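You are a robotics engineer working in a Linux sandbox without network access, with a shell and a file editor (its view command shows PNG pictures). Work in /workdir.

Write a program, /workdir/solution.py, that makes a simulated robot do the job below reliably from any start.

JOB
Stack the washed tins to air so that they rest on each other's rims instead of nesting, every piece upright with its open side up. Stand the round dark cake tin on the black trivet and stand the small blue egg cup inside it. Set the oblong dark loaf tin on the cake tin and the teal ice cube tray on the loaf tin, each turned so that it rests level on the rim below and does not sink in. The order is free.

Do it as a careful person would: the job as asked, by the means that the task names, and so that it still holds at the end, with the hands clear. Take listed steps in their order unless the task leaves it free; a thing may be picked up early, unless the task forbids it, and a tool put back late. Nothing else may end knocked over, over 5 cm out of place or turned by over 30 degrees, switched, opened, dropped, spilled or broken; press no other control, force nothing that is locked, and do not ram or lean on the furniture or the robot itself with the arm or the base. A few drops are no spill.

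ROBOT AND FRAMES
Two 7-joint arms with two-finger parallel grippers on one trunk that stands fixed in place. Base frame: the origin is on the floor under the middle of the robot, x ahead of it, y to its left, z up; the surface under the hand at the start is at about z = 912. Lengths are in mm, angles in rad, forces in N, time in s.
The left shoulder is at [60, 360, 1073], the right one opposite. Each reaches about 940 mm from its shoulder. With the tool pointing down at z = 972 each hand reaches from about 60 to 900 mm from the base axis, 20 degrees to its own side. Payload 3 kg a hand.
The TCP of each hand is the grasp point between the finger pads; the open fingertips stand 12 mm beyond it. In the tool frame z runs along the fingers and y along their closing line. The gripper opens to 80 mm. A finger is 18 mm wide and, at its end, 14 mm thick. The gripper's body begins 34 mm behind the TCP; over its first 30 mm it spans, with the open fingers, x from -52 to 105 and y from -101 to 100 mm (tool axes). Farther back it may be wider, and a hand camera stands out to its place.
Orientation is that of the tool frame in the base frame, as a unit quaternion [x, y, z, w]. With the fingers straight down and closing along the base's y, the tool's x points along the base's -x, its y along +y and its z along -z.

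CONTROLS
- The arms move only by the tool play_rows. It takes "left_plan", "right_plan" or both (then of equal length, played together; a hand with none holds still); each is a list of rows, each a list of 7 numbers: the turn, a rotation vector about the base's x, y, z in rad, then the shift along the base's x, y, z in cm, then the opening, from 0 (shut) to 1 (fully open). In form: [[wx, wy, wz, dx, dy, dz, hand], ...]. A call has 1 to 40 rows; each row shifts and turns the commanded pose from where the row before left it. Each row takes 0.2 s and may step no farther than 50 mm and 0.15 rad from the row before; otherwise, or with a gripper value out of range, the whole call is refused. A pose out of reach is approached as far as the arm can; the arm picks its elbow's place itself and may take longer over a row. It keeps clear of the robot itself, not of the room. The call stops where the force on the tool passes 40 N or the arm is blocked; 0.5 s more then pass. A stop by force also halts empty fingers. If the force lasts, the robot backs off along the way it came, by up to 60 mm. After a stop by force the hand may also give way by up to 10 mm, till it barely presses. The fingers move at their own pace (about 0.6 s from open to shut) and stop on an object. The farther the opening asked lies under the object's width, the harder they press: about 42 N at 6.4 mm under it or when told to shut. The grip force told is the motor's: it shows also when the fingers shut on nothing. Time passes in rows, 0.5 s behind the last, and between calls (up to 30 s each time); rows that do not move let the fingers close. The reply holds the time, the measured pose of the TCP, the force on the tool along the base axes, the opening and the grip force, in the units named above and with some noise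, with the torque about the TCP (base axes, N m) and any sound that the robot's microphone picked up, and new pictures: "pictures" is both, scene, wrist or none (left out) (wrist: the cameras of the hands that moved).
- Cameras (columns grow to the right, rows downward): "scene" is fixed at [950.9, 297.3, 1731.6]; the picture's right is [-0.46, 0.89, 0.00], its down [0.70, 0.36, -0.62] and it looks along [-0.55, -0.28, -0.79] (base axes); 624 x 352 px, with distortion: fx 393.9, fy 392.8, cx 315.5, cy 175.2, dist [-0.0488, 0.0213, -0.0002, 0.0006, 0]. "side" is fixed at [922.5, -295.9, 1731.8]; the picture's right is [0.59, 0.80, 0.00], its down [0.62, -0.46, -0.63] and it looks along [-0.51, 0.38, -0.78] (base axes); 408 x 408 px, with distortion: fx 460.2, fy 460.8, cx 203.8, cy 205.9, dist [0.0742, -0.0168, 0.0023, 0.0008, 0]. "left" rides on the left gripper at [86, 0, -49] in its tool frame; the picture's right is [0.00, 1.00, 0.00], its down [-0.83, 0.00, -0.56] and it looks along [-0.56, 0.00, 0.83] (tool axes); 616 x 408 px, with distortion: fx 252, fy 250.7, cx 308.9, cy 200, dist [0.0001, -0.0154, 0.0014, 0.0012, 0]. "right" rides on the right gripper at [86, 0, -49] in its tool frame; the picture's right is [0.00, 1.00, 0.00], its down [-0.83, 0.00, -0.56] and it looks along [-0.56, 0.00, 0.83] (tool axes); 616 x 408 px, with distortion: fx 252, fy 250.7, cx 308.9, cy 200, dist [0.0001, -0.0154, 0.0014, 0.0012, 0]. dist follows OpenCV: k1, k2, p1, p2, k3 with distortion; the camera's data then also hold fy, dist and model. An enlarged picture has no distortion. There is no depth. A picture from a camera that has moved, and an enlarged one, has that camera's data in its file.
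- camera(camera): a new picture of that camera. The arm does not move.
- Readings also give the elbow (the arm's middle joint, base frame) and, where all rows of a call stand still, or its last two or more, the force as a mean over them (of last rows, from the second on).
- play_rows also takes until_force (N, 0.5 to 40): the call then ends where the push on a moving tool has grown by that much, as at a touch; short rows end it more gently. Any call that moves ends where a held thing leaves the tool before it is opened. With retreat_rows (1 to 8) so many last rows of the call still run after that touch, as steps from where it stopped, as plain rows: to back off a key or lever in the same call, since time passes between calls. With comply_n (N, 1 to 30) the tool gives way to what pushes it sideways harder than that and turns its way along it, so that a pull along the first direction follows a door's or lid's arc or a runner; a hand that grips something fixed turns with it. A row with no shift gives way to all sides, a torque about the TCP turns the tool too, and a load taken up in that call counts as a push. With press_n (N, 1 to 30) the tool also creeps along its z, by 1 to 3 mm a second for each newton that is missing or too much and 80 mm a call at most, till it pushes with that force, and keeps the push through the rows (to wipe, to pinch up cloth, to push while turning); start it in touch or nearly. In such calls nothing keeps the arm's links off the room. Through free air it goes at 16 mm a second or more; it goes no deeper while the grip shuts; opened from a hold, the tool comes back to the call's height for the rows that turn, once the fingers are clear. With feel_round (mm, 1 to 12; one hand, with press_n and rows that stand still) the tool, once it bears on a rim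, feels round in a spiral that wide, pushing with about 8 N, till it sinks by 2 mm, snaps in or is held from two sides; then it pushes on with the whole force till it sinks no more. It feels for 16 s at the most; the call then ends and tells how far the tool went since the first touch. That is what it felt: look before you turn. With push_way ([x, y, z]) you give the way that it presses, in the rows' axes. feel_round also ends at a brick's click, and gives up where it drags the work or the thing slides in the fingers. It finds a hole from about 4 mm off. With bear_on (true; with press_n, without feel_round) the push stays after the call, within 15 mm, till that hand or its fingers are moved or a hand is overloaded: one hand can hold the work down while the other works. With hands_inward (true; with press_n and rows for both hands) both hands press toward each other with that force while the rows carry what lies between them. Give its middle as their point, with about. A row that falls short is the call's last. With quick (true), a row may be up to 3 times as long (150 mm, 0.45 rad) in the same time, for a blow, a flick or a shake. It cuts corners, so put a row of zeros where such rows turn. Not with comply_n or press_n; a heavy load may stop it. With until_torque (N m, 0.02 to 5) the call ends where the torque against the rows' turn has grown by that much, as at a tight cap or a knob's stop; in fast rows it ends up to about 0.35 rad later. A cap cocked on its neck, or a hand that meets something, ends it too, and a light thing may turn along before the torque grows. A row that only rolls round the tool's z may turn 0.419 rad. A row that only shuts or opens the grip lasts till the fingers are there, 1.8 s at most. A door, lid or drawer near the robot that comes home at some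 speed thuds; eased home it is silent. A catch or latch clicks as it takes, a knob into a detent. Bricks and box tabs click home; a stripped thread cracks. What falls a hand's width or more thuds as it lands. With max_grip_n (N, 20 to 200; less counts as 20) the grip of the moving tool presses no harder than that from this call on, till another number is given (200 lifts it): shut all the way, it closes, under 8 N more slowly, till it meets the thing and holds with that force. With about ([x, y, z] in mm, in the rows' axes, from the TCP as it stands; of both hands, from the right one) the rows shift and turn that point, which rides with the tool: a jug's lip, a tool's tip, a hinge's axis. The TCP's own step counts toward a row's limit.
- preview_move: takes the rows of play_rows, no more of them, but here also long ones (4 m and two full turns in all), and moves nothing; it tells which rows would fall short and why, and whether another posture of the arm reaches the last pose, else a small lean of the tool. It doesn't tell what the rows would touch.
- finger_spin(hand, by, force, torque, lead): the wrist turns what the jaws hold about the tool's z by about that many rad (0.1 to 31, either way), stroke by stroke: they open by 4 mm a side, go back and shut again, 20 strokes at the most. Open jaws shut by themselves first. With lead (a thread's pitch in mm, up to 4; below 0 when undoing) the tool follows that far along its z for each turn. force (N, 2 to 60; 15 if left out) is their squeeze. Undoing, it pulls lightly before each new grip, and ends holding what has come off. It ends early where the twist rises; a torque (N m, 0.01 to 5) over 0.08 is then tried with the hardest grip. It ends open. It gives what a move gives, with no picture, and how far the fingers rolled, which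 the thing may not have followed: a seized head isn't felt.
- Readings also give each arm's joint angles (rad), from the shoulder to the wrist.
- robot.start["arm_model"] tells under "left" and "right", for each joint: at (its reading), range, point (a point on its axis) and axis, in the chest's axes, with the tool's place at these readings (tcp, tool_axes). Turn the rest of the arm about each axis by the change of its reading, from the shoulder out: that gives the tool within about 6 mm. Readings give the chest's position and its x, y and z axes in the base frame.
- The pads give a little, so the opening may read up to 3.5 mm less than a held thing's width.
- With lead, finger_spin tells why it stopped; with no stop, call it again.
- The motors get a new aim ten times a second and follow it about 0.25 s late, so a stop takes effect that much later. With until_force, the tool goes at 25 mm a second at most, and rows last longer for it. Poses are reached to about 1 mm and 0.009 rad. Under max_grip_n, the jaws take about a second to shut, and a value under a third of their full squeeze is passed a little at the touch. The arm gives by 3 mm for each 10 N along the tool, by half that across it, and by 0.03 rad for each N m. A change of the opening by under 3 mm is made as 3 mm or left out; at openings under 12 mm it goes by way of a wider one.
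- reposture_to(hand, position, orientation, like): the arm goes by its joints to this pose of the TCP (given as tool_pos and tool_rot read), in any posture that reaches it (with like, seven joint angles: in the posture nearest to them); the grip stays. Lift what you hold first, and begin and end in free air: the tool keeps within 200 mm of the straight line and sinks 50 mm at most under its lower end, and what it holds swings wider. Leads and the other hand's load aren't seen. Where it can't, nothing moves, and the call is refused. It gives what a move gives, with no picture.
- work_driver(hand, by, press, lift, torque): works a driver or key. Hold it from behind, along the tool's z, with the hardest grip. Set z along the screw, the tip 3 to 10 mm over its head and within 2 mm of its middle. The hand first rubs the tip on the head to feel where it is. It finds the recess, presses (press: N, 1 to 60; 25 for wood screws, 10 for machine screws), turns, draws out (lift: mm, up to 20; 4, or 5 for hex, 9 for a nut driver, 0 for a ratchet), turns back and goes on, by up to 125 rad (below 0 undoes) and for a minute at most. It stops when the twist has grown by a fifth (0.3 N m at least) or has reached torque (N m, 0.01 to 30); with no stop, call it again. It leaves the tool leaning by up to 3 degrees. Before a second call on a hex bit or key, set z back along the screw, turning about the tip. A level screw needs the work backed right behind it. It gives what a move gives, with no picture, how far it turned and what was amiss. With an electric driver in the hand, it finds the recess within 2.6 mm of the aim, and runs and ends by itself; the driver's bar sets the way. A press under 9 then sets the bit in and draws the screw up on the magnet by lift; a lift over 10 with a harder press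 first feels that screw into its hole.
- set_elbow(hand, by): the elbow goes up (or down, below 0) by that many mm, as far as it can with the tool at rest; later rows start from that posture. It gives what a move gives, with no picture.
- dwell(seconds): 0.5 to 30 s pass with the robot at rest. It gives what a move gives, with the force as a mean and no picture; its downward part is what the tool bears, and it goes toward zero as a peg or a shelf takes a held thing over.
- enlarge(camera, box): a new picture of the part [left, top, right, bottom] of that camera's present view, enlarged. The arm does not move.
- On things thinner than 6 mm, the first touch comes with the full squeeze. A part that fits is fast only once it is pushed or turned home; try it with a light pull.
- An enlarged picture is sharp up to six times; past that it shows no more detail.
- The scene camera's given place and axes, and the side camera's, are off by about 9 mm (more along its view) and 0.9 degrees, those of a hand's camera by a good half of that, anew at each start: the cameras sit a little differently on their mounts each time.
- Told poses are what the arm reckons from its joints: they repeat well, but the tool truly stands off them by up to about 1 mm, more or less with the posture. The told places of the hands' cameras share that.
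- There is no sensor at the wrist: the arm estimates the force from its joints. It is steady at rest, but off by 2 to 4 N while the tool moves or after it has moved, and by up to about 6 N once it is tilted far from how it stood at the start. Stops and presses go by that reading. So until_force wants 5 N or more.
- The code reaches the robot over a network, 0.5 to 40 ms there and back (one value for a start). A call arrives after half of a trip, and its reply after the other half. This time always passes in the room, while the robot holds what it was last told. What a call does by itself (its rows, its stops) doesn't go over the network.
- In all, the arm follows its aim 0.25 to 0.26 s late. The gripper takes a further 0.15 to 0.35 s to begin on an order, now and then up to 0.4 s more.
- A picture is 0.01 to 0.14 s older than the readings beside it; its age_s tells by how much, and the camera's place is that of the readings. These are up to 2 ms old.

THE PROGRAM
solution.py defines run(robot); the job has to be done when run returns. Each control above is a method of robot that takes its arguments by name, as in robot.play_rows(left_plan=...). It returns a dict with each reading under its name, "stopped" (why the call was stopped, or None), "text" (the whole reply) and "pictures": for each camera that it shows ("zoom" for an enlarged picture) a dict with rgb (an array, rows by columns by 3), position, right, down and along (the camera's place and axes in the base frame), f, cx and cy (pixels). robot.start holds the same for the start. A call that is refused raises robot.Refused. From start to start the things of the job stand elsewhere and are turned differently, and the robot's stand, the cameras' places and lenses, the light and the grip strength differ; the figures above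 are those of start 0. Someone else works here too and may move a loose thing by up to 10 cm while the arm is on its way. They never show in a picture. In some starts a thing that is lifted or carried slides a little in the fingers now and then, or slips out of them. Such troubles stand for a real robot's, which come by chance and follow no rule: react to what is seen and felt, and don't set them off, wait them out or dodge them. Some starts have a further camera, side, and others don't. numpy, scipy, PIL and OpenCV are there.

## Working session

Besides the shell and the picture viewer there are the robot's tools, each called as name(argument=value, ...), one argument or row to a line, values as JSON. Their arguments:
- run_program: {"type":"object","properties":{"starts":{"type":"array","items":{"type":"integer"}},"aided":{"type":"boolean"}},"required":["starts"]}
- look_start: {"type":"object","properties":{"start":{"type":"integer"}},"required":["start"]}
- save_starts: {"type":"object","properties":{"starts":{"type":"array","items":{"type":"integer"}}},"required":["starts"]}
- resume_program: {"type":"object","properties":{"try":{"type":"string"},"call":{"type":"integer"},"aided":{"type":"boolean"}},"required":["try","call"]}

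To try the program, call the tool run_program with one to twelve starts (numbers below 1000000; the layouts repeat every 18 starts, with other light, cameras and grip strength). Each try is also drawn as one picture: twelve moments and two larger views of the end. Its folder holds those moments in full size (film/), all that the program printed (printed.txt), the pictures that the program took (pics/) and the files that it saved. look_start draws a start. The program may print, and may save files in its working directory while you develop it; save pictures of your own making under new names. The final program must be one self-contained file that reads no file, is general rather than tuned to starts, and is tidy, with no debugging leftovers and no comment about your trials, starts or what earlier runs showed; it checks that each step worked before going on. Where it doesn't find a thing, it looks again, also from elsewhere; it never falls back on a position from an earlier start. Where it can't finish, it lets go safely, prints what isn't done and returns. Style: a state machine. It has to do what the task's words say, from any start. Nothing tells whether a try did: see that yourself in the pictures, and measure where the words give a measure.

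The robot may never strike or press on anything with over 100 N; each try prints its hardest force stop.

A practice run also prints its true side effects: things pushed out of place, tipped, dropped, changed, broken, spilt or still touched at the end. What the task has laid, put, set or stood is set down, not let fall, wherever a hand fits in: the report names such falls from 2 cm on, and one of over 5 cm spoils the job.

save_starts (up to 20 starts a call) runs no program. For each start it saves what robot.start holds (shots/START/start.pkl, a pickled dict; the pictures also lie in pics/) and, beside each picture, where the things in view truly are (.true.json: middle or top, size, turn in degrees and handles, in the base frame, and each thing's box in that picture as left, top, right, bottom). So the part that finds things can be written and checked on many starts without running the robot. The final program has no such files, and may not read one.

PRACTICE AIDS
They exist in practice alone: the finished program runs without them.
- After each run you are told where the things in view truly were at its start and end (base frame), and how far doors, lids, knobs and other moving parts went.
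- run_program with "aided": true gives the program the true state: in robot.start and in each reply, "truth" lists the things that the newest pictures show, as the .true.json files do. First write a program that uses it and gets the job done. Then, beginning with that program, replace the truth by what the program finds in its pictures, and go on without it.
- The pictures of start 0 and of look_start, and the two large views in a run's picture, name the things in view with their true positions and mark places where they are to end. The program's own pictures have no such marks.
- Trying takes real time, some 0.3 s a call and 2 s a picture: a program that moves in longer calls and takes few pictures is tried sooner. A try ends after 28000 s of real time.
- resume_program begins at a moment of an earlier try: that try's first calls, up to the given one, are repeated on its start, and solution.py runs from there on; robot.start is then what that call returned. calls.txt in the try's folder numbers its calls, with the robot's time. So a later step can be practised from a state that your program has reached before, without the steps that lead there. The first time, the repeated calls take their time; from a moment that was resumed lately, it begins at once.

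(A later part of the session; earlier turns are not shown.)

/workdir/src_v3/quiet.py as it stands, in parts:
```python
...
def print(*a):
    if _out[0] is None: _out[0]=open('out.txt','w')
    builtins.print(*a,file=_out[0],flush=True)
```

View /workdir/runs/034_start170/film.png

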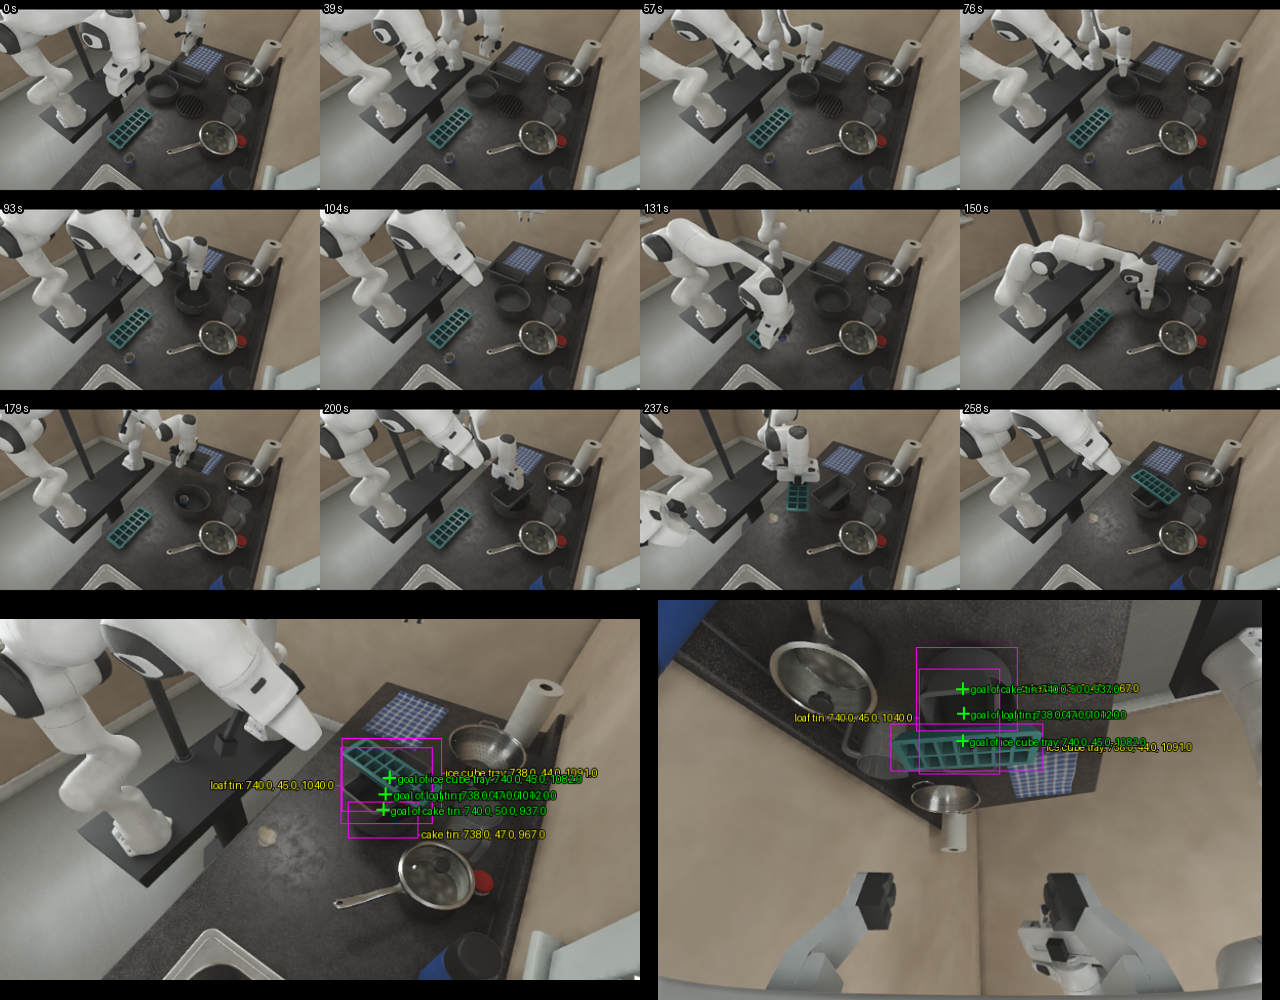

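run_program(
  starts=[174,175,176,177,178,179,180,181,182,183,184,185],
)

```text
start 174: the program ran to its end; ended at 227 s after 162 calls; force stops 0; side effects: none; picture: runs/035_start174/film.png
truly, at the start (base frame, mm): cake tin middle [480.0, 50.0, 949.0], turned 0.0 degrees; trivet middle [690.0, 50.0, 921.0], turned -90.0 degrees; egg cup middle [522.0, -274.0, 943.0], turned 92.0 degrees; loaf tin middle [567.0, 254.0, 947.0], turned -171.0 degrees; ice cube tray middle [530.0, -140.0, 928.0], turned 0.0 degrees; tea towel middle [568.0, 550.0, 915.0], its own corners [[443.0, 392.0, 913.0], [448.0, 393.0, 915.0], [447.0, 400.0, 916.0], [448.0, 404.0, 918.0]], 26% lying open; saucepan lid middle [903.0, -116.0, 1027.0], turned -130.0 degrees; flask cup middle [1000.0, -320.0, 1144.0], turned -90.0 degrees; saucepan middle [850.0, -180.0, 961.0], turned -130.0 degrees
truly, at the end (base frame, mm): cake tin middle [689.0, 48.0, 967.0], turned 13.0 degrees; trivet middle [690.0, 50.0, 921.0], turned -90.0 degrees; egg cup middle [678.0, 39.0, 965.0], turned 122.0 degrees; loaf tin middle [687.0, 47.0, 1040.0], turned 174.0 degrees; ice cube tray middle [688.0, 50.0, 1091.0], turned 84.0 degrees
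truly, parts that move: dial turns from 0 (shut) to 355 (open) degrees: 0 at the start, 0 to 0 on the way, 0 at the end
cake tin: in place
egg cup: in place
loaf tin: in place
ice cube tray: in place

start 175: the program ran to its end; ended at 249 s after 179 calls; force stops 0; side effects: none; picture: runs/035_start175/film.png
truly, at the start (base frame, mm): cake tin middle [473.0, 77.0, 949.0], turned -5.0 degrees; trivet middle [690.0, 50.0, 921.0], turned -90.0 degrees; egg cup middle [503.0, -429.0, 943.0], turned 34.0 degrees; loaf tin middle [569.0, 306.0, 947.0], turned 3.0 degrees; ice cube tray middle [530.0, -140.0, 928.0], turned 0.0 degrees; saucepan lid middle [903.0, -116.0, 1027.0], turned -130.0 degrees; saucepan middle [850.0, -180.0, 961.0], turned -130.0 degrees; tea towel middle [568.0, 550.0, 915.0], its own corners [[443.0, 392.0, 913.0], [448.0, 393.0, 915.0], [447.0, 400.0, 916.0], [448.0, 404.0, 918.0]], 26% lying open; flask cup middle [1000.0, -320.0, 1144.0], turned -90.0 degrees; vacuum flask middle [1000.0, -320.0, 1038.0], turned -90.0 degrees
truly, at the end (base frame, mm): cake tin middle [691.0, 48.0, 967.0], turned 14.0 degrees; trivet middle [690.0, 50.0, 921.0], turned -90.0 degrees; egg cup middle [678.0, 40.0, 965.0], turned 62.0 degrees; loaf tin middle [691.0, 46.0, 1040.0], turned -12.0 degrees; ice cube tray middle [690.0, 49.0, 1091.0], turned 79.0 degrees
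truly, parts that move: top left unit drawer slides from 0 (shut) to 600 (open) mm: 0 at the start, 0 to 0 on the way, 0 at the end; dial turns from 0 (shut) to 355 (open) degrees: 0 at the start, 0 to 0 on the way, 0 at the end; second left unit drawer slides from 0 (shut) to 600 (open) mm: 0 at the start, 0 to 0 on the way, 0 at the end
cake tin: in place
egg cup: in place
loaf tin: in place
ice cube tray: in place

start 176: the program ran to its end; ended at 236 s after 175 calls; force stops 0; side effects: none; picture: runs/035_start176/film.png
truly, at the start (base frame, mm): cake tin middle [480.0, 50.0, 949.0], turned 0.0 degrees; trivet middle [690.0, 50.0, 921.0], turned -90.0 degrees; egg cup middle [499.0, -416.0, 943.0], turned -129.0 degrees; loaf tin middle [593.0, 286.0, 947.0], turned -8.0 degrees; ice cube tray middle [529.0, -222.0, 928.0], turned -48.0 degrees; saucepan lid middle [903.0, -116.0, 1027.0], turned -130.0 degrees; flask cup middle [1000.0, -320.0, 1144.0], turned -90.0 degrees; saucepan middle [850.0, -180.0, 961.0], turned -130.0 degrees; tea towel middle [568.0, 550.0, 915.0], its own corners [[443.0, 392.0, 913.0], [448.0, 393.0, 915.0], [447.0, 400.0, 916.0], [448.0, 404.0, 918.0]], 26% lying open; vacuum flask middle [1000.0, -320.0, 1038.0], turned -90.0 degrees; sink plug middle [970.0, -400.0, 927.0], turned -90.0 degrees
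truly, at the end (base frame, mm): cake tin middle [691.0, 49.0, 967.0], turned 14.0 degrees; trivet middle [690.0, 50.0, 921.0], turned -90.0 degrees; egg cup middle [666.0, 34.0, 965.0], turned -102.0 degrees; loaf tin middle [691.0, 49.0, 1040.0], turned -8.0 degrees; ice cube tray middle [692.0, 48.0, 1091.0], turned -98.0 degrees
truly, parts that move: top left unit drawer slides from 0 (shut) to 600 (open) mm: 0 at the start, 0 to 0 on the way, 0 at the end; dial turns from 0 (shut) to 355 (open) degrees: 0 at the start, 0 to 0 on the way, 0 at the end
cake tin: in place
egg cup: in place
loaf tin: in place
ice cube tray: in place

start 177: the program ran to its end; ended at 225 s after 165 calls; force stops 0; side effects: none; picture: runs/035_start177/film.png
truly, at the start (base frame, mm): cake tin middle [530.0, 50.0, 949.0], turned 0.0 degrees; trivet middle [740.0, 50.0, 921.0], turned -90.0 degrees; egg cup middle [517.0, -338.0, 943.0], turned 169.0 degrees; loaf tin middle [600.0, 270.0, 947.0], turned 0.0 degrees; ice cube tray middle [580.0, -140.0, 928.0], turned 0.0 degrees; tea towel middle [618.0, 550.0, 915.0], its own corners [[493.0, 392.0, 913.0], [498.0, 393.0, 915.0], [497.0, 400.0, 916.0], [498.0, 404.0, 918.0]], 26% lying open; colander middle [940.0, 380.0, 974.0], turned -80.0 degrees
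truly, at the end (base frame, mm): cake tin middle [740.0, 48.0, 967.0], turned 1.0 degrees; trivet middle [740.0, 50.0, 921.0], turned -90.0 degrees; egg cup middle [702.0, 24.0, 965.0], turned -162.0 degrees; loaf tin middle [739.0, 48.0, 1040.0], turned -105.0 degrees; ice cube tray middle [738.0, 46.0, 1091.0], turned -15.0 degrees
truly, parts that move: top left unit drawer slides from 0 (shut) to 600 (open) mm: 0 at the start, 0 to 0 on the way, 0 at the end; dial turns from 0 (shut) to 355 (open) degrees: 0 at the start, 0 to 0 on the way, 0 at the end
cake tin: in place
egg cup: in place
loaf tin: in place
ice cube tray: in place

start 178: the program ran to its end; ended at 261 s after 181 calls; force stops 0; side effects: none; picture: runs/035_start178/film.png
truly, at the start (base frame, mm): cake tin middle [530.0, 100.0, 949.0], turned 0.0 degrees; trivet middle [740.0, 100.0, 921.0], turned -90.0 degrees; egg cup middle [521.0, -314.0, 943.0], turned 161.0 degrees; loaf tin middle [622.0, 305.0, 947.0], turned 7.0 degrees; ice cube tray middle [551.0, -159.0, 928.0], turned -158.0 degrees; saucepan lid middle [953.0, -66.0, 1027.0], turned -130.0 degrees; saucepan middle [900.0, -130.0, 961.0], turned -130.0 degrees; flask cup middle [1050.0, -269.0, 1144.0], turned -90.0 degrees; vacuum flask middle [1050.0, -269.0, 1038.0], turned -90.0 degrees
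truly, at the end (base frame, mm): cake tin middle [739.0, 98.0, 967.0], turned 19.0 degrees; trivet middle [740.0, 100.0, 921.0], turned -90.0 degrees; egg cup middle [700.0, 71.0, 965.0], turned -139.0 degrees; loaf tin middle [738.0, 97.0, 1040.0], turned 22.0 degrees; ice cube tray middle [738.0, 98.0, 1091.0], turned -68.0 degrees
truly, parts that move: top left unit drawer slides from 0 (shut) to 600 (open) mm: 0 at the start, 0 to 0 on the way, 0 at the end; dial turns from 0 (shut) to 355 (open) degrees: 0 at the start, 0 to 0 on the way, 0 at the end; dishwasher program dial turns from 0 (shut) to 240 (open) degrees: 0 at the start, 0 to 0 on the way, 0 at the end
The ice cube tray slipped out of the fingers.
cake tin: in place
egg cup: in place
loaf tin: in place
ice cube tray: in place

start 179: the program ran to its end; ended at 247 s after 174 calls; force stops 0; side effects: none; picture: runs/035_start179/film.png
truly, at the start (base frame, mm): cake tin middle [480.0, 50.0, 949.0], turned 0.0 degrees; trivet middle [690.0, 50.0, 921.0], turned -90.0 degrees; egg cup middle [582.0, -241.0, 943.0], turned -77.0 degrees; loaf tin middle [533.0, 253.0, 947.0], turned -2.0 degrees; ice cube tray middle [425.0, -259.0, 928.0], turned -86.0 degrees; dishwasher program dial middle [385.0, -95.0, 795.0], turned to 0.0 degrees (shut 0.0, open 240.0); saucepan lid middle [903.0, -116.0, 1027.0], turned -130.0 degrees; saucepan middle [850.0, -180.0, 961.0], turned -130.0 degrees
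truly, at the end (base frame, mm): cake tin middle [688.0, 48.0, 967.0], turned 15.0 degrees; trivet middle [690.0, 50.0, 921.0], turned -90.0 degrees; egg cup middle [674.0, 41.0, 965.0], turned -47.0 degrees; loaf tin middle [688.0, 47.0, 1040.0], turned -16.0 degrees; ice cube tray middle [689.0, 46.0, 1091.0], turned -107.0 degrees
truly, parts that move: dishwasher program dial turns from 0 (shut) to 240 (open) degrees: 0 at the start, 0 to 0 on the way, 0 at the end; top left unit drawer slides from 0 (shut) to 600 (open) mm: 0 at the start, 0 to 0 on the way, 0 at the end; dial turns from 0 (shut) to 355 (open) degrees: 0 at the start, 0 to 0 on the way, 0 at the end; second left unit drawer slides from 0 (shut) to 600 (open) mm: 0 at the start, 0 to 0 on the way, 0 at the end
cake tin: in place
egg cup: in place
loaf tin: in place
ice cube tray: in place

start 180: the program ran to its end; ended at 224 s after 164 calls; force stops 0; side effects: none; picture: runs/035_start180/film.png
truly, at the start (base frame, mm): cake tin middle [455.0, 100.0, 949.0], turned -91.0 degrees; trivet middle [690.0, 100.0, 921.0], turned -90.0 degrees; egg cup middle [514.0, -315.0, 943.0], turned -93.0 degrees; loaf tin middle [550.0, 320.0, 947.0], turned 0.0 degrees; ice cube tray middle [513.0, -97.0, 928.0], turned -178.0 degrees; tea towel middle [568.0, 600.0, 915.0], its own corners [[443.0, 442.0, 913.0], [448.0, 443.0, 915.0], [447.0, 450.0, 916.0], [447.0, 455.0, 918.0]], 26% lying open
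truly, at the end (base frame, mm): cake tin middle [691.0, 98.0, 967.0], turned -90.0 degrees; trivet middle [690.0, 100.0, 921.0], turned -90.0 degrees; egg cup middle [654.0, 72.0, 965.0], turned -63.0 degrees; loaf tin middle [691.0, 97.0, 1040.0], turned -15.0 degrees; ice cube tray middle [690.0, 99.0, 1091.0], turned -105.0 degrees
truly, parts that move: dishwasher program dial turns from 0 (shut) to 240 (open) degrees: 0 at the start, 0 to 0 on the way, 0 at the end; top left unit drawer slides from 0 (shut) to 600 (open) mm: 0 at the start, 0 to 0 on the way, 0 at the end; dial turns from 0 (shut) to 355 (open) degrees: 0 at the start, 0 to 0 on the way, 0 at the end; second left unit drawer slides from 0 (shut) to 600 (open) mm: 0 at the start, 0 to 0 on the way, 0 at the end
cake tin: in place
egg cup: in place
loaf tin: in place
ice cube tray: in place

start 181: the program ran to its end; ended at 233 s after 158 calls; force stops 0; side effects: none; picture: runs/035_start181/film.png
truly, at the start (base frame, mm): cake tin middle [530.0, 100.0, 949.0], turned 0.0 degrees; trivet middle [740.0, 100.0, 921.0], turned -90.0 degrees; egg cup middle [640.0, -204.0, 943.0], turned -161.0 degrees; loaf tin middle [590.0, 304.0, 947.0], turned -7.0 degrees; ice cube tray middle [580.0, -90.0, 928.0], turned 0.0 degrees; tea towel middle [618.0, 600.0, 915.0], its own corners [[493.0, 442.0, 913.0], [498.0, 443.0, 915.0], [497.0, 450.0, 916.0], [497.0, 455.0, 918.0]], 26% lying open; dishwasher program dial middle [435.0, -45.0, 795.0], turned to 0.0 degrees (shut 0.0, open 240.0)
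truly, at the end (base frame, mm): cake tin middle [739.0, 99.0, 967.0], turned -1.0 degrees; trivet middle [740.0, 100.0, 921.0], turned -90.0 degrees; egg cup middle [702.0, 73.0, 965.0], turned -100.0 degrees; loaf tin middle [738.0, 98.0, 1040.0], turned 24.0 degrees; ice cube tray middle [739.0, 97.0, 1091.0], turned -66.0 degrees
truly, parts that move: dishwasher program dial turns from 0 (shut) to 240 (open) degrees: 0 at the start, 0 to 0 on the way, 0 at the end; dishwasher power button slides from 0 (shut) to 2 (open) mm: -0 at the start, -0 to -0 on the way, -0 at the end; top left unit drawer slides from 0 (shut) to 600 (open) mm: 0 at the start, 0 to 0 on the way, 0 at the end; dial turns from 0 (shut) to 355 (open) degrees: 0 at the start, 0 to 0 on the way, 0 at the end; second left unit drawer slides from 0 (shut) to 600 (open) mm: 0 at the start, 0 to 0 on the way, 0 at the end
cake tin: in place
egg cup: in place
loaf tin: in place
ice cube tray: in place

start 182: the program ran to its end; ended at 254 s after 181 calls; force stops 0; side effects: none; picture: runs/035_start182/film.png
truly, at the start (base frame, mm): cake tin middle [530.0, 0.0, 949.0], turned 0.0 degrees; trivet middle [740.0, 0.0, 921.0], turned -90.0 degrees; egg cup middle [573.0, -454.0, 943.0], turned -82.0 degrees; loaf tin middle [536.0, 233.0, 947.0], turned 14.0 degrees; ice cube tray middle [580.0, -190.0, 928.0], turned 0.0 degrees
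truly, at the end (base frame, mm): cake tin middle [739.0, -1.0, 967.0], turned 12.0 degrees; trivet middle [740.0, 0.0, 921.0], turned -90.0 degrees; egg cup middle [714.0, -18.0, 965.0], turned -52.0 degrees; loaf tin middle [739.0, -1.0, 1040.0], turned -61.0 degrees; ice cube tray middle [739.0, -1.0, 1091.0], turned 28.0 degrees
truly, parts that move: top left unit drawer slides from 0 (shut) to 600 (open) mm: 0 at the start, 0 to 0 on the way, 0 at the end; dial turns from 0 (shut) to 355 (open) degrees: 0 at the start, 0 to 0 on the way, 0 at the end; second left unit drawer slides from 0 (shut) to 600 (open) mm: 0 at the start, 0 to 0 on the way, 0 at the end
The ice cube tray slipped out of the fingers.
cake tin: in place
egg cup: in place
loaf tin: in place
ice cube tray: in place

start 183: the program ran to its end; ended at 286 s after 209 calls; force stops 0; side effects: none; picture: runs/035_start183/film.png
truly, at the start (base frame, mm): cake tin middle [430.0, 50.0, 949.0], turned 0.0 degrees; trivet middle [640.0, 50.0, 921.0], turned -90.0 degrees; egg cup middle [360.0, -330.0, 943.0], turned -21.0 degrees; loaf tin middle [450.0, 264.0, 947.0], turned 176.0 degrees; ice cube tray middle [480.0, -140.0, 928.0], turned 0.0 degrees; colander middle [840.0, 380.0, 974.0], turned -80.0 degrees; saucepan lid middle [853.0, -116.0, 1027.0], turned -130.0 degrees; tea towel middle [518.0, 550.0, 915.0], its own corners [[393.0, 392.0, 913.0], [398.0, 393.0, 915.0], [397.0, 400.0, 916.0], [398.0, 405.0, 918.0]], 26% lying open; measuring jug middle [890.0, 80.0, 984.0], turned -60.0 degrees; saucepan middle [800.0, -180.0, 961.0], turned -130.0 degrees
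truly, at the end (base frame, mm): cake tin middle [640.0, 48.0, 967.0], turned 13.0 degrees; trivet middle [640.0, 50.0, 921.0], turned -90.0 degrees; egg cup middle [628.0, 39.0, 965.0], turned 41.0 degrees; loaf tin middle [640.0, 46.0, 1040.0], turned 161.0 degrees; ice cube tray middle [641.0, 42.0, 1091.0], turned 71.0 degrees
truly, parts that move: dial turns from 0 (shut) to 355 (open) degrees: 0 at the start, 0 to 0 on the way, 0 at the end; dishwasher program dial turns from 0 (shut) to 240 (open) degrees: 0 at the start, 0 to 0 on the way, 0 at the end
The ice cube tray slipped out of the fingers.
The ice cube tray slipped out of the fingers.
cake tin: in place
egg cup: in place
loaf tin: in place
ice cube tray: in place

start 184: the program ran to its end; ended at 220 s after 160 calls; force stops 0; side effects: none; picture: runs/035_start184/film.png
truly, at the start (base frame, mm): cake tin middle [530.0, 50.0, 949.0], turned 0.0 degrees; trivet middle [740.0, 50.0, 921.0], turned -90.0 degrees; egg cup middle [532.0, -247.0, 943.0], turned 3.0 degrees; loaf tin middle [528.0, 273.0, 947.0], turned -178.0 degrees; ice cube tray middle [580.0, -140.0, 928.0], turned 0.0 degrees; saucepan lid middle [953.0, -116.0, 1027.0], turned -130.0 degrees; saucepan middle [900.0, -180.0, 961.0], turned -130.0 degrees; tea towel middle [618.0, 550.0, 915.0], its own corners [[493.0, 392.0, 913.0], [498.0, 393.0, 915.0], [497.0, 400.0, 916.0], [497.0, 405.0, 918.0]], 26% lying open; flask cup middle [1050.0, -319.0, 1144.0], turned -90.0 degrees
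truly, at the end (base frame, mm): cake tin middle [738.0, 50.0, 967.0], turned -5.0 degrees; trivet middle [740.0, 50.0, 921.0], turned -90.0 degrees; egg cup middle [700.0, 24.0, 965.0], turned -27.0 degrees; loaf tin middle [738.0, 50.0, 1040.0], turned -164.0 degrees; ice cube tray middle [740.0, 52.0, 1091.0], turned -74.0 degrees
truly, parts that move: dishwasher program dial turns from 0 (shut) to 240 (open) degrees: 0 at the start, 0 to 0 on the way, 0 at the end; top left unit drawer slides from 0 (shut) to 600 (open) mm: 0 at the start, 0 to 0 on the way, 0 at the end; dial turns from 0 (shut) to 355 (open) degrees: 0 at the start, 0 to 0 on the way, 0 at the end; second left unit drawer slides from 0 (shut) to 600 (open) mm: 0 at the start, 0 to 0 on the way, 0 at the end
cake tin: in place
egg cup: in place
loaf tin: in place
ice cube tray: in place

start 185: the program ran to its end; ended at 229 s after 163 calls; force stops 0; side effects: none; picture: runs/035_start185/film.png
truly, at the start (base frame, mm): cake tin middle [530.0, 0.0, 949.0], turned 0.0 degrees; trivet middle [740.0, 0.0, 921.0], turned -90.0 degrees; egg cup middle [780.0, -466.0, 943.0], turned 20.0 degrees; loaf tin middle [600.0, 220.0, 947.0], turned 0.0 degrees; ice cube tray middle [534.0, -200.0, 928.0], turned 12.0 degrees; tea towel middle [618.0, 500.0, 915.0], its own corners [[493.0, 342.0, 913.0], [498.0, 343.0, 915.0], [497.0, 350.0, 916.0], [497.0, 355.0, 918.0]], 26% lying open; saucepan lid middle [953.0, -166.0, 1027.0], turned -130.0 degrees; saucepan middle [900.0, -230.0, 961.0], turned -130.0 degrees; colander middle [940.0, 330.0, 974.0], turned -80.0 degrees; dishwasher program dial middle [435.0, -145.0, 795.0], turned to 0.0 degrees (shut 0.0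, open 240.0)
truly, at the end (base frame, mm): cake tin middle [740.0, 0.0, 967.0], turned -18.0 degrees; trivet middle [740.0, 0.0, 921.0], turned -90.0 degrees; egg cup middle [713.0, -19.0, 965.0], turned 80.0 degrees; loaf tin middle [739.0, 0.0, 1040.0], turned -60.0 degrees; ice cube tray middle [739.0, 0.0, 1091.0], turned 30.0 degrees
truly, parts that move: dishwasher program dial turns from 0 (shut) to 240 (open) degrees: 0 at the start, 0 to 0 on the way, 0 at the end; dial turns from 0 (shut) to 355 (open) degrees: 0 at the start, 0 to 0 on the way, 0 at the end; top left unit drawer slides from 0 (shut) to 600 (open) mm: 0 at the start, 0 to 0 on the way, 0 at the end; second left unit drawer slides from 0 (shut) to 600 (open) mm: 0 at the start, 0 to 0 on the way, 0 at the end
cake tin: in place
egg cup: in place
loaf tin: in place
ice cube tray: in place
```

```bash
cd /workdir; md5sum solution.py solution_clean_v3.py
```

```text
b5085f304d7e844472647d405064c792  solution.py
b5085f304d7e844472647d405064c792  solution_clean_v3.py
```

run_program(
  starts=[7301,20458,48213,91577,133040,260891,374422,505119,618736,742265,856904,983350],
)

```text
start 7301: the program ran to its end; ended at 221 s after 160 calls; force stops 0; side effects: none; picture: runs/036_start7301/film.png
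truly, at the start (base frame, mm): cake tin middle [480.0, 100.0, 949.0], turned 0.0 degrees; trivet middle [690.0, 100.0, 921.0], turned -90.0 degrees; egg cup middle [639.0, -386.0, 943.0], turned 122.0 degrees; loaf tin middle [550.0, 320.0, 947.0], turned 0.0 degrees; ice cube tray middle [530.0, -90.0, 928.0], turned 0.0 degrees; saucepan lid middle [903.0, -66.0, 1027.0], turned -130.0 degrees; saucepan middle [850.0, -130.0, 961.0], turned -130.0 degrees; tea towel middle [568.0, 600.0, 915.0], its own corners [[443.0, 442.0, 913.0], [448.0, 443.0, 915.0], [447.0, 450.0, 916.0], [448.0, 454.0, 918.0]], 26% lying open; flask cup middle [1000.0, -270.0, 1144.0], turned -90.0 degrees; colander middle [890.0, 430.0, 974.0], turned -80.0 degrees; vacuum flask middle [1000.0, -270.0, 1038.0], turned -90.0 degrees; measuring jug middle [940.0, 130.0, 984.0], turned -60.0 degrees; dial middle [1010.0, 0.0, 960.0], turned to 0.0 degrees (shut 0.0, open 355.0)
truly, at the end (base frame, mm): cake tin middle [690.0, 99.0, 967.0], turned -3.0 degrees; trivet middle [690.0, 100.0, 921.0], turned -90.0 degrees; egg cup middle [652.0, 75.0, 965.0], turned 153.0 degrees; loaf tin middle [690.0, 96.0, 1040.0], turned -14.0 degrees; ice cube tray middle [689.0, 96.0, 1091.0], turned 76.0 degrees
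truly, parts that move: dial turns from 0 (shut) to 355 (open) degrees: 0 at the start, 0 to 0 on the way, 0 at the end
cake tin: in place
egg cup: in place
loaf tin: in place
ice cube tray: in place

start 20458: the program ran to its end; ended at 231 s after 168 calls; force stops 0; side effects: none; picture: runs/036_start20458/film.png
truly, at the start (base frame, mm): cake tin middle [530.0, 100.0, 949.0], turned 0.0 degrees; trivet middle [740.0, 100.0, 921.0], turned -90.0 degrees; egg cup middle [559.0, -387.0, 943.0], turned -159.0 degrees; loaf tin middle [632.0, 316.0, 947.0], turned 171.0 degrees; ice cube tray middle [574.0, -173.0, 928.0], turned -84.0 degrees; tea towel middle [618.0, 600.0, 915.0], its own corners [[493.0, 442.0, 913.0], [498.0, 443.0, 915.0], [497.0, 450.0, 916.0], [497.0, 455.0, 918.0]], 26% lying open
truly, at the end (base frame, mm): cake tin middle [739.0, 99.0, 967.0], turned 4.0 degrees; trivet middle [740.0, 100.0, 921.0], turned -90.0 degrees; egg cup middle [700.0, 73.0, 965.0], turned -98.0 degrees; loaf tin middle [738.0, 98.0, 1040.0], turned -160.0 degrees; ice cube tray middle [739.0, 102.0, 1091.0], turned -69.0 degrees
truly, parts that move: top left unit drawer slides from 0 (shut) to 600 (open) mm: 0 at the start, 0 to 0 on the way, 0 at the end; dial turns from 0 (shut) to 355 (open) degrees: 0 at the start, 0 to 0 on the way, 0 at the end
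cake tin: in place
egg cup: in place
loaf tin: in place
ice cube tray: in place

start 48213: the program ran to its end; ended at 231 s after 168 calls; force stops 0; side effects: none; picture: runs/036_start48213/film.png
truly, at the start (base frame, mm): cake tin middle [514.0, 28.0, 949.0], turned -178.0 degrees; trivet middle [740.0, 0.0, 921.0], turned -90.0 degrees; egg cup middle [557.0, -296.0, 943.0], turned -123.0 degrees; loaf tin middle [550.0, 223.0, 947.0], turned 2.0 degrees; ice cube tray middle [580.0, -190.0, 928.0], turned 0.0 degrees; tea towel middle [618.0, 500.0, 915.0], its own corners [[493.0, 342.0, 913.0], [498.0, 343.0, 915.0], [497.0, 350.0, 916.0], [497.0, 355.0, 918.0]], 26% lying open
truly, at the end (base frame, mm): cake tin middle [740.0, 1.0, 967.0], turned -163.0 degrees; trivet middle [740.0, 0.0, 921.0], turned -90.0 degrees; egg cup middle [703.0, -24.0, 965.0], turned -94.0 degrees; loaf tin middle [743.0, -1.0, 1040.0], turned -58.0 degrees; ice cube tray middle [742.0, 1.0, 1091.0], turned 32.0 degrees
truly, parts that move: dial turns from 0 (shut) to 355 (open) degrees: 0 at the start, 0 to 0 on the way, 0 at the end; top left unit drawer slides from 0 (shut) to 600 (open) mm: 0 at the start, 0 to 0 on the way, 0 at the end; second left unit drawer slides from 0 (shut) to 600 (open) mm: 0 at the start, 0 to 0 on the way, 0 at the end
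cake tin: in place
egg cup: in place
loaf tin: in place
ice cube tray: in place

start 91577: the program ran to its end; ended at 215 s after 161 calls; force stops 0; side effects: none; picture: runs/036_start91577/film.png
truly, at the start (base frame, mm): cake tin middle [480.0, 100.0, 949.0], turned 0.0 degrees; trivet middle [690.0, 100.0, 921.0], turned -90.0 degrees; egg cup middle [639.0, -386.0, 943.0], turned 122.0 degrees; loaf tin middle [550.0, 320.0, 947.0], turned 0.0 degrees; ice cube tray middle [530.0, -90.0, 928.0], turned 0.0 degrees; saucepan lid middle [903.0, -66.0, 1027.0], turned -130.0 degrees; saucepan middle [850.0, -130.0, 961.0], turned -130.0 degrees; flask cup middle [1000.0, -270.0, 1144.0], turned -90.0 degrees
truly, at the end (base frame, mm): cake tin middle [689.0, 99.0, 967.0], turned -1.0 degrees; trivet middle [690.0, 100.0, 921.0], turned -90.0 degrees; egg cup middle [649.0, 73.0, 965.0], turned 153.0 degrees; loaf tin middle [687.0, 98.0, 1040.0], turned -15.0 degrees; ice cube tray middle [688.0, 99.0, 1091.0], turned 75.0 degrees
truly, parts that move: dishwasher program dial turns from 0 (shut) to 240 (open) degrees: 0 at the start, 0 to 0 on the way, 0 at the end; top left unit drawer slides from 0 (shut) to 600 (open) mm: 0 at the start, 0 to 0 on the way, 0 at the end; dial turns from 0 (shut) to 355 (open) degrees: 0 at the start, 0 to 0 on the way, 0 at the end; second left unit drawer slides from 0 (shut) to 600 (open) mm: 0 at the start, 0 to 0 on the way, 0 at the end
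cake tin: in place
egg cup: in place
loaf tin: in place
ice cube tray: in place

start 133040: the program ran to its end; ended at 233 s after 170 calls; force stops 0; side effects: none; picture: runs/036_start133040/film.png
truly, at the start (base frame, mm): cake tin middle [530.0, 0.0, 949.0], turned 0.0 degrees; trivet middle [740.0, 0.0, 921.0], turned -90.0 degrees; egg cup middle [573.0, -454.0, 943.0], turned -82.0 degrees; loaf tin middle [536.0, 233.0, 947.0], turned 14.0 degrees; ice cube tray middle [580.0, -190.0, 928.0], turned 0.0 degrees; saucepan lid middle [953.0, -166.0, 1027.0], turned -130.0 degrees; tea towel middle [618.0, 500.0, 915.0], its own corners [[493.0, 342.0, 913.0], [498.0, 343.0, 915.0], [497.0, 350.0, 916.0], [498.0, 354.0, 918.0]], 26% lying open; saucepan middle [900.0, -230.0, 961.0], turned -130.0 degrees; flask cup middle [1050.0, -370.0, 1144.0], turned -90.0 degrees
truly, at the end (base frame, mm): cake tin middle [741.0, 2.0, 967.0], turned 14.0 degrees; trivet middle [740.0, 0.0, 921.0], turned -90.0 degrees; egg cup middle [704.0, -24.0, 965.0], turned -62.0 degrees; loaf tin middle [743.0, 6.0, 1040.0], turned 74.0 degrees; ice cube tray middle [746.0, 8.0, 1091.0], turned -16.0 degrees
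truly, parts that move: dishwasher program dial turns from 0 (shut) to 240 (open) degrees: 0 at the start, 0 to 0 on the way, 0 at the end; top left unit drawer slides from 0 (shut) to 600 (open) mm: 0 at the start, 0 to 0 on the way, 0 at the end; dial turns from 0 (shut) to 355 (open) degrees: 0 at the start, 0 to 0 on the way, 0 at the end; second left unit drawer slides from 0 (shut) to 600 (open) mm: 0 at the start, 0 to 0 on the way, 0 at the end
cake tin: in place
egg cup: in place
loaf tin: in place
ice cube tray: in place

start 260891: the program ran to its end; ended at 239 s after 174 calls; force stops 0; side effects: none; picture: runs/036_start260891/film.png
truly, at the start (base frame, mm): cake tin middle [480.0, 50.0, 949.0], turned 0.0 degrees; trivet middle [690.0, 50.0, 921.0], turned -90.0 degrees; egg cup middle [582.0, -241.0, 943.0], turned -77.0 degrees; loaf tin middle [533.0, 253.0, 947.0], turned -2.0 degrees; ice cube tray middle [425.0, -259.0, 928.0], turned -86.0 degrees; saucepan lid middle [903.0, -116.0, 1027.0], turned -130.0 degrees; tea towel middle [568.0, 550.0, 915.0], its own corners [[443.0, 392.0, 913.0], [448.0, 393.0, 915.0], [447.0, 400.0, 916.0], [448.0, 404.0, 918.0]], 26% lying open; saucepan middle [850.0, -180.0, 961.0], turned -130.0 degrees; flask cup middle [1000.0, -320.0, 1144.0], turned -90.0 degrees
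truly, at the end (base frame, mm): cake tin middle [690.0, 48.0, 967.0], turned 16.0 degrees; trivet middle [690.0, 50.0, 921.0], turned -90.0 degrees; egg cup middle [678.0, 38.0, 965.0], turned -47.0 degrees; loaf tin middle [688.0, 48.0, 1040.0], turned -17.0 degrees; ice cube tray middle [688.0, 45.0, 1091.0], turned -108.0 degrees
truly, parts that move: dial turns from 0 (shut) to 355 (open) degrees: 0 at the start, 0 to 0 on the way, 0 at the end; top left unit drawer slides from 0 (shut) to 600 (open) mm: 0 at the start, 0 to 0 on the way, 0 at the end
cake tin: in place
egg cup: in place
loaf tin: in place
ice cube tray: in place

start 374422: the program ran to its end; ended at 213 s after 158 calls; force stops 0; side effects: none; picture: runs/036_start374422/film.png
truly, at the start (base frame, mm): cake tin middle [530.0, 50.0, 949.0], turned 0.0 degrees; trivet middle [740.0, 50.0, 921.0], turned -90.0 degrees; egg cup middle [532.0, -247.0, 943.0], turned 3.0 degrees; loaf tin middle [528.0, 273.0, 947.0], turned -178.0 degrees; ice cube tray middle [580.0, -140.0, 928.0], turned 0.0 degrees; saucepan lid middle [953.0, -116.0, 1027.0], turned -130.0 degrees; saucepan middle [900.0, -180.0, 961.0], turned -130.0 degrees; tea towel middle [618.0, 550.0, 915.0], its own corners [[493.0, 392.0, 913.0], [498.0, 393.0, 915.0], [497.0, 400.0, 916.0], [497.0, 405.0, 918.0]], 26% lying open; flask cup middle [1050.0, -319.0, 1144.0], turned -90.0 degrees
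truly, at the end (base frame, mm): cake tin middle [738.0, 49.0, 967.0], turned 0.0 degrees; trivet middle [740.0, 50.0, 921.0], turned -90.0 degrees; egg cup middle [699.0, 21.0, 965.0], turned -27.0 degrees; loaf tin middle [738.0, 47.0, 1040.0], turned -164.0 degrees; ice cube tray middle [740.0, 50.0, 1091.0], turned -73.0 degrees
truly, parts that move: top left unit drawer slides from 0 (shut) to 600 (open) mm: 0 at the start, 0 to 0 on the way, 0 at the end; dial turns from 0 (shut) to 355 (open) degrees: 0 at the start, 0 to 0 on the way, 0 at the end; second left unit drawer slides from 0 (shut) to 600 (open) mm: 0 at the start, 0 to 0 on the way, 0 at the end
cake tin: in place
egg cup: in place
loaf tin: in place
ice cube tray: in place

start 505119: the program ran to its end; ended at 219 s after 170 calls; force stops 0; side effects: none; picture: runs/036_start505119/film.png
truly, at the start (base frame, mm): cake tin middle [430.0, 50.0, 949.0], turned 0.0 degrees; trivet middle [640.0, 50.0, 921.0], turned -90.0 degrees; egg cup middle [360.0, -330.0, 943.0], turned -21.0 degrees; loaf tin middle [450.0, 264.0, 947.0], turned 176.0 degrees; ice cube tray middle [480.0, -140.0, 928.0], turned 0.0 degrees; saucepan lid middle [853.0, -116.0, 1027.0], turned -130.0 degrees; tea towel middle [518.0, 550.0, 915.0], its own corners [[393.0, 392.0, 913.0], [398.0, 393.0, 915.0], [397.0, 400.0, 916.0], [398.0, 405.0, 918.0]], 26% lying open; saucepan middle [800.0, -180.0, 961.0], turned -130.0 degrees; colander middle [840.0, 380.0, 974.0], turned -80.0 degrees; vacuum flask middle [950.0, -320.0, 1038.0], turned -90.0 degrees
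truly, at the end (base frame, mm): cake tin middle [640.0, 48.0, 967.0], turned 12.0 degrees; trivet middle [640.0, 50.0, 921.0], turned -90.0 degrees; egg cup middle [628.0, 39.0, 965.0], turned 40.0 degrees; loaf tin middle [640.0, 47.0, 1040.0], turned 161.0 degrees; ice cube tray middle [639.0, 46.0, 1091.0], turned 72.0 degrees
truly, parts that move: dishwasher program dial turns from 0 (shut) to 240 (open) degrees: 0 at the start, 0 to 0 on the way, 0 at the end; top left unit drawer slides from 0 (shut) to 600 (open) mm: 0 at the start, 0 to 0 on the way, 0 at the end; dial turns from 0 (shut) to 355 (open) degrees: 0 at the start, 0 to 0 on the way, 0 at the end; second left unit drawer slides from 0 (shut) to 600 (open) mm: 0 at the start, 0 to 0 on the way, 0 at the end
cake tin: in place
egg cup: in place
loaf tin: in place
ice cube tray: in place

start 618736: the program ran to its end; ended at 226 s after 159 calls; force stops 0; side effects: none; picture: runs/036_start618736/film.png
truly, at the start (base frame, mm): cake tin middle [530.0, 50.0, 949.0], turned 0.0 degrees; trivet middle [740.0, 50.0, 921.0], turned -90.0 degrees; egg cup middle [532.0, -247.0, 943.0], turned 3.0 degrees; loaf tin middle [528.0, 273.0, 947.0], turned -178.0 degrees; ice cube tray middle [580.0, -140.0, 928.0], turned 0.0 degrees
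truly, at the end (base frame, mm): cake tin middle [739.0, 48.0, 967.0], turned 3.0 degrees; trivet middle [740.0, 50.0, 921.0], turned -90.0 degrees; egg cup middle [702.0, 22.0, 965.0], turned -27.0 degrees; loaf tin middle [739.0, 43.0, 1040.0], turned -164.0 degrees; ice cube tray middle [740.0, 45.0, 1091.0], turned -73.0 degrees
truly, parts that move: top left unit drawer slides from 0 (shut) to 600 (open) mm: 0 at the start, 0 to 0 on the way, 0 at the end; dial turns from 0 (shut) to 355 (open) degrees: 0 at the start, 0 to 0 on the way, 0 at the end; second left unit drawer slides from 0 (shut) to 600 (open) mm: 0 at the start, 0 to 0 on the way, 0 at the end
cake tin: in place
egg cup: in place
loaf tin: in place
ice cube tray: in place

start 742265: the program ran to its end; ended at 220 s after 165 calls; force stops 0; side effects: none; picture: runs/036_start742265/film.png
truly, at the start (base frame, mm): cake tin middle [480.0, 50.0, 949.0], turned 0.0 degrees; trivet middle [690.0, 50.0, 921.0], turned -90.0 degrees; egg cup middle [582.0, -241.0, 943.0], turned -77.0 degrees; loaf tin middle [533.0, 253.0, 947.0], turned -2.0 degrees; ice cube tray middle [425.0, -259.0, 928.0], turned -86.0 degrees; tea towel middle [568.0, 550.0, 915.0], its own corners [[443.0, 392.0, 913.0], [448.0, 393.0, 915.0], [447.0, 400.0, 916.0], [448.0, 404.0, 918.0]], 26% lying open; colander middle [890.0, 380.0, 974.0], turned -80.0 degrees; saucepan lid middle [903.0, -116.0, 1027.0], turned -130.0 degrees
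truly, at the end (base frame, mm): cake tin middle [690.0, 48.0, 967.0], turned 13.0 degrees; trivet middle [690.0, 50.0, 921.0], turned -90.0 degrees; egg cup middle [678.0, 40.0, 965.0], turned -46.0 degrees; loaf tin middle [689.0, 47.0, 1040.0], turned -17.0 degrees; ice cube tray middle [686.0, 44.0, 1091.0], turned -107.0 degrees
truly, parts that move: dial turns from 0 (shut) to 355 (open) degrees: 0 at the start, 0 to 0 on the way, 0 at the end; top left unit drawer slides from 0 (shut) to 600 (open) mm: 0 at the start, 0 to 0 on the way, 0 at the end
cake tin: in place
egg cup: in place
loaf tin: in place
ice cube tray: in place

start 856904: the program ran to its end; ended at 237 s after 177 calls; force stops 0; side effects: none; picture: runs/036_start856904/film.png
truly, at the start (base frame, mm): cake tin middle [480.0, 50.0, 949.0], turned 0.0 degrees; trivet middle [690.0, 50.0, 921.0], turned -90.0 degrees; egg cup middle [499.0, -416.0, 943.0], turned -129.0 degrees; loaf tin middle [593.0, 286.0, 947.0], turned -8.0 degrees; ice cube tray middle [529.0, -222.0, 928.0], turned -48.0 degrees; tea towel middle [568.0, 550.0, 915.0], its own corners [[443.0, 392.0, 913.0], [448.0, 393.0, 915.0], [447.0, 400.0, 916.0], [448.0, 404.0, 918.0]], 26% lying open; colander middle [890.0, 380.0, 974.0], turned -80.0 degrees; saucepan lid middle [903.0, -116.0, 1027.0], turned -130.0 degrees; saucepan middle [850.0, -180.0, 961.0], turned -130.0 degrees; top left unit drawer middle [656.0, 470.0, 776.0], slid to 0.0 (shut 0.0, open 600.0)
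truly, at the end (base frame, mm): cake tin middle [690.0, 49.0, 967.0], turned -3.0 degrees; trivet middle [690.0, 50.0, 921.0], turned -90.0 degrees; egg cup middle [678.0, 38.0, 965.0], turned -99.0 degrees; loaf tin middle [688.0, 47.0, 1040.0], turned -7.0 degrees; ice cube tray middle [690.0, 44.0, 1091.0], turned -98.0 degrees
truly, parts that move: top left unit drawer slides from 0 (shut) to 600 (open) mm: 0 at the start, 0 to 0 on the way, 0 at the end; dial turns from 0 (shut) to 355 (open) degrees: 0 at the start, 0 to 0 on the way, 0 at the end; second left unit drawer slides from 0 (shut) to 600 (open) mm: 0 at the start, 0 to 0 on the way, 0 at the end
cake tin: in place
egg cup: in place
loaf tin: in place
ice cube tray: in place

start 983350: the program ran to its end; ended at 225 s after 168 calls; force stops 0; side effects: none; picture: runs/036_start983350/film.png
truly, at the start (base frame, mm): cake tin middle [530.0, 100.0, 949.0], turned 0.0 degrees; trivet middle [740.0, 100.0, 921.0], turned -90.0 degrees; egg cup middle [559.0, -387.0, 943.0], turned -159.0 degrees; loaf tin middle [632.0, 316.0, 947.0], turned 170.0 degrees; ice cube tray middle [574.0, -173.0, 928.0], turned -84.0 degrees; tea towel middle [618.0, 600.0, 915.0], its own corners [[493.0, 442.0, 913.0], [498.0, 443.0, 915.0], [497.0, 450.0, 916.0], [498.0, 454.0, 918.0]], 26% lying open
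truly, at the end (base frame, mm): cake tin middle [739.0, 98.0, 967.0], turned 16.0 degrees; trivet middle [740.0, 100.0, 921.0], turned -90.0 degrees; egg cup middle [701.0, 70.0, 965.0], turned -99.0 degrees; loaf tin middle [738.0, 96.0, 1040.0], turned -160.0 degrees; ice cube tray middle [737.0, 97.0, 1091.0], turned -69.0 degrees
truly, parts that move: top left unit drawer slides from 0 (shut) to 600 (open) mm: 0 at the start, 0 to 0 on the way, 0 at the end; dial turns from 0 (shut) to 355 (open) degrees: 0 at the start, 0 to 0 on the way, 0 at the end
cake tin: in place
egg cup: in place
loaf tin: in place
ice cube tray: in place
```

```bash
cd /workdir && md5sum solution.py solution_clean_v3.py && python3 -c "import ast;ast.parse(open('solution.py').read());print('parses')" && wc -l solution.py
```

```text
b5085f304d7e844472647d405064c792  solution.py
b5085f304d7e844472647d405064c792  solution_clean_v3.py
parses
1537 solution.py
```

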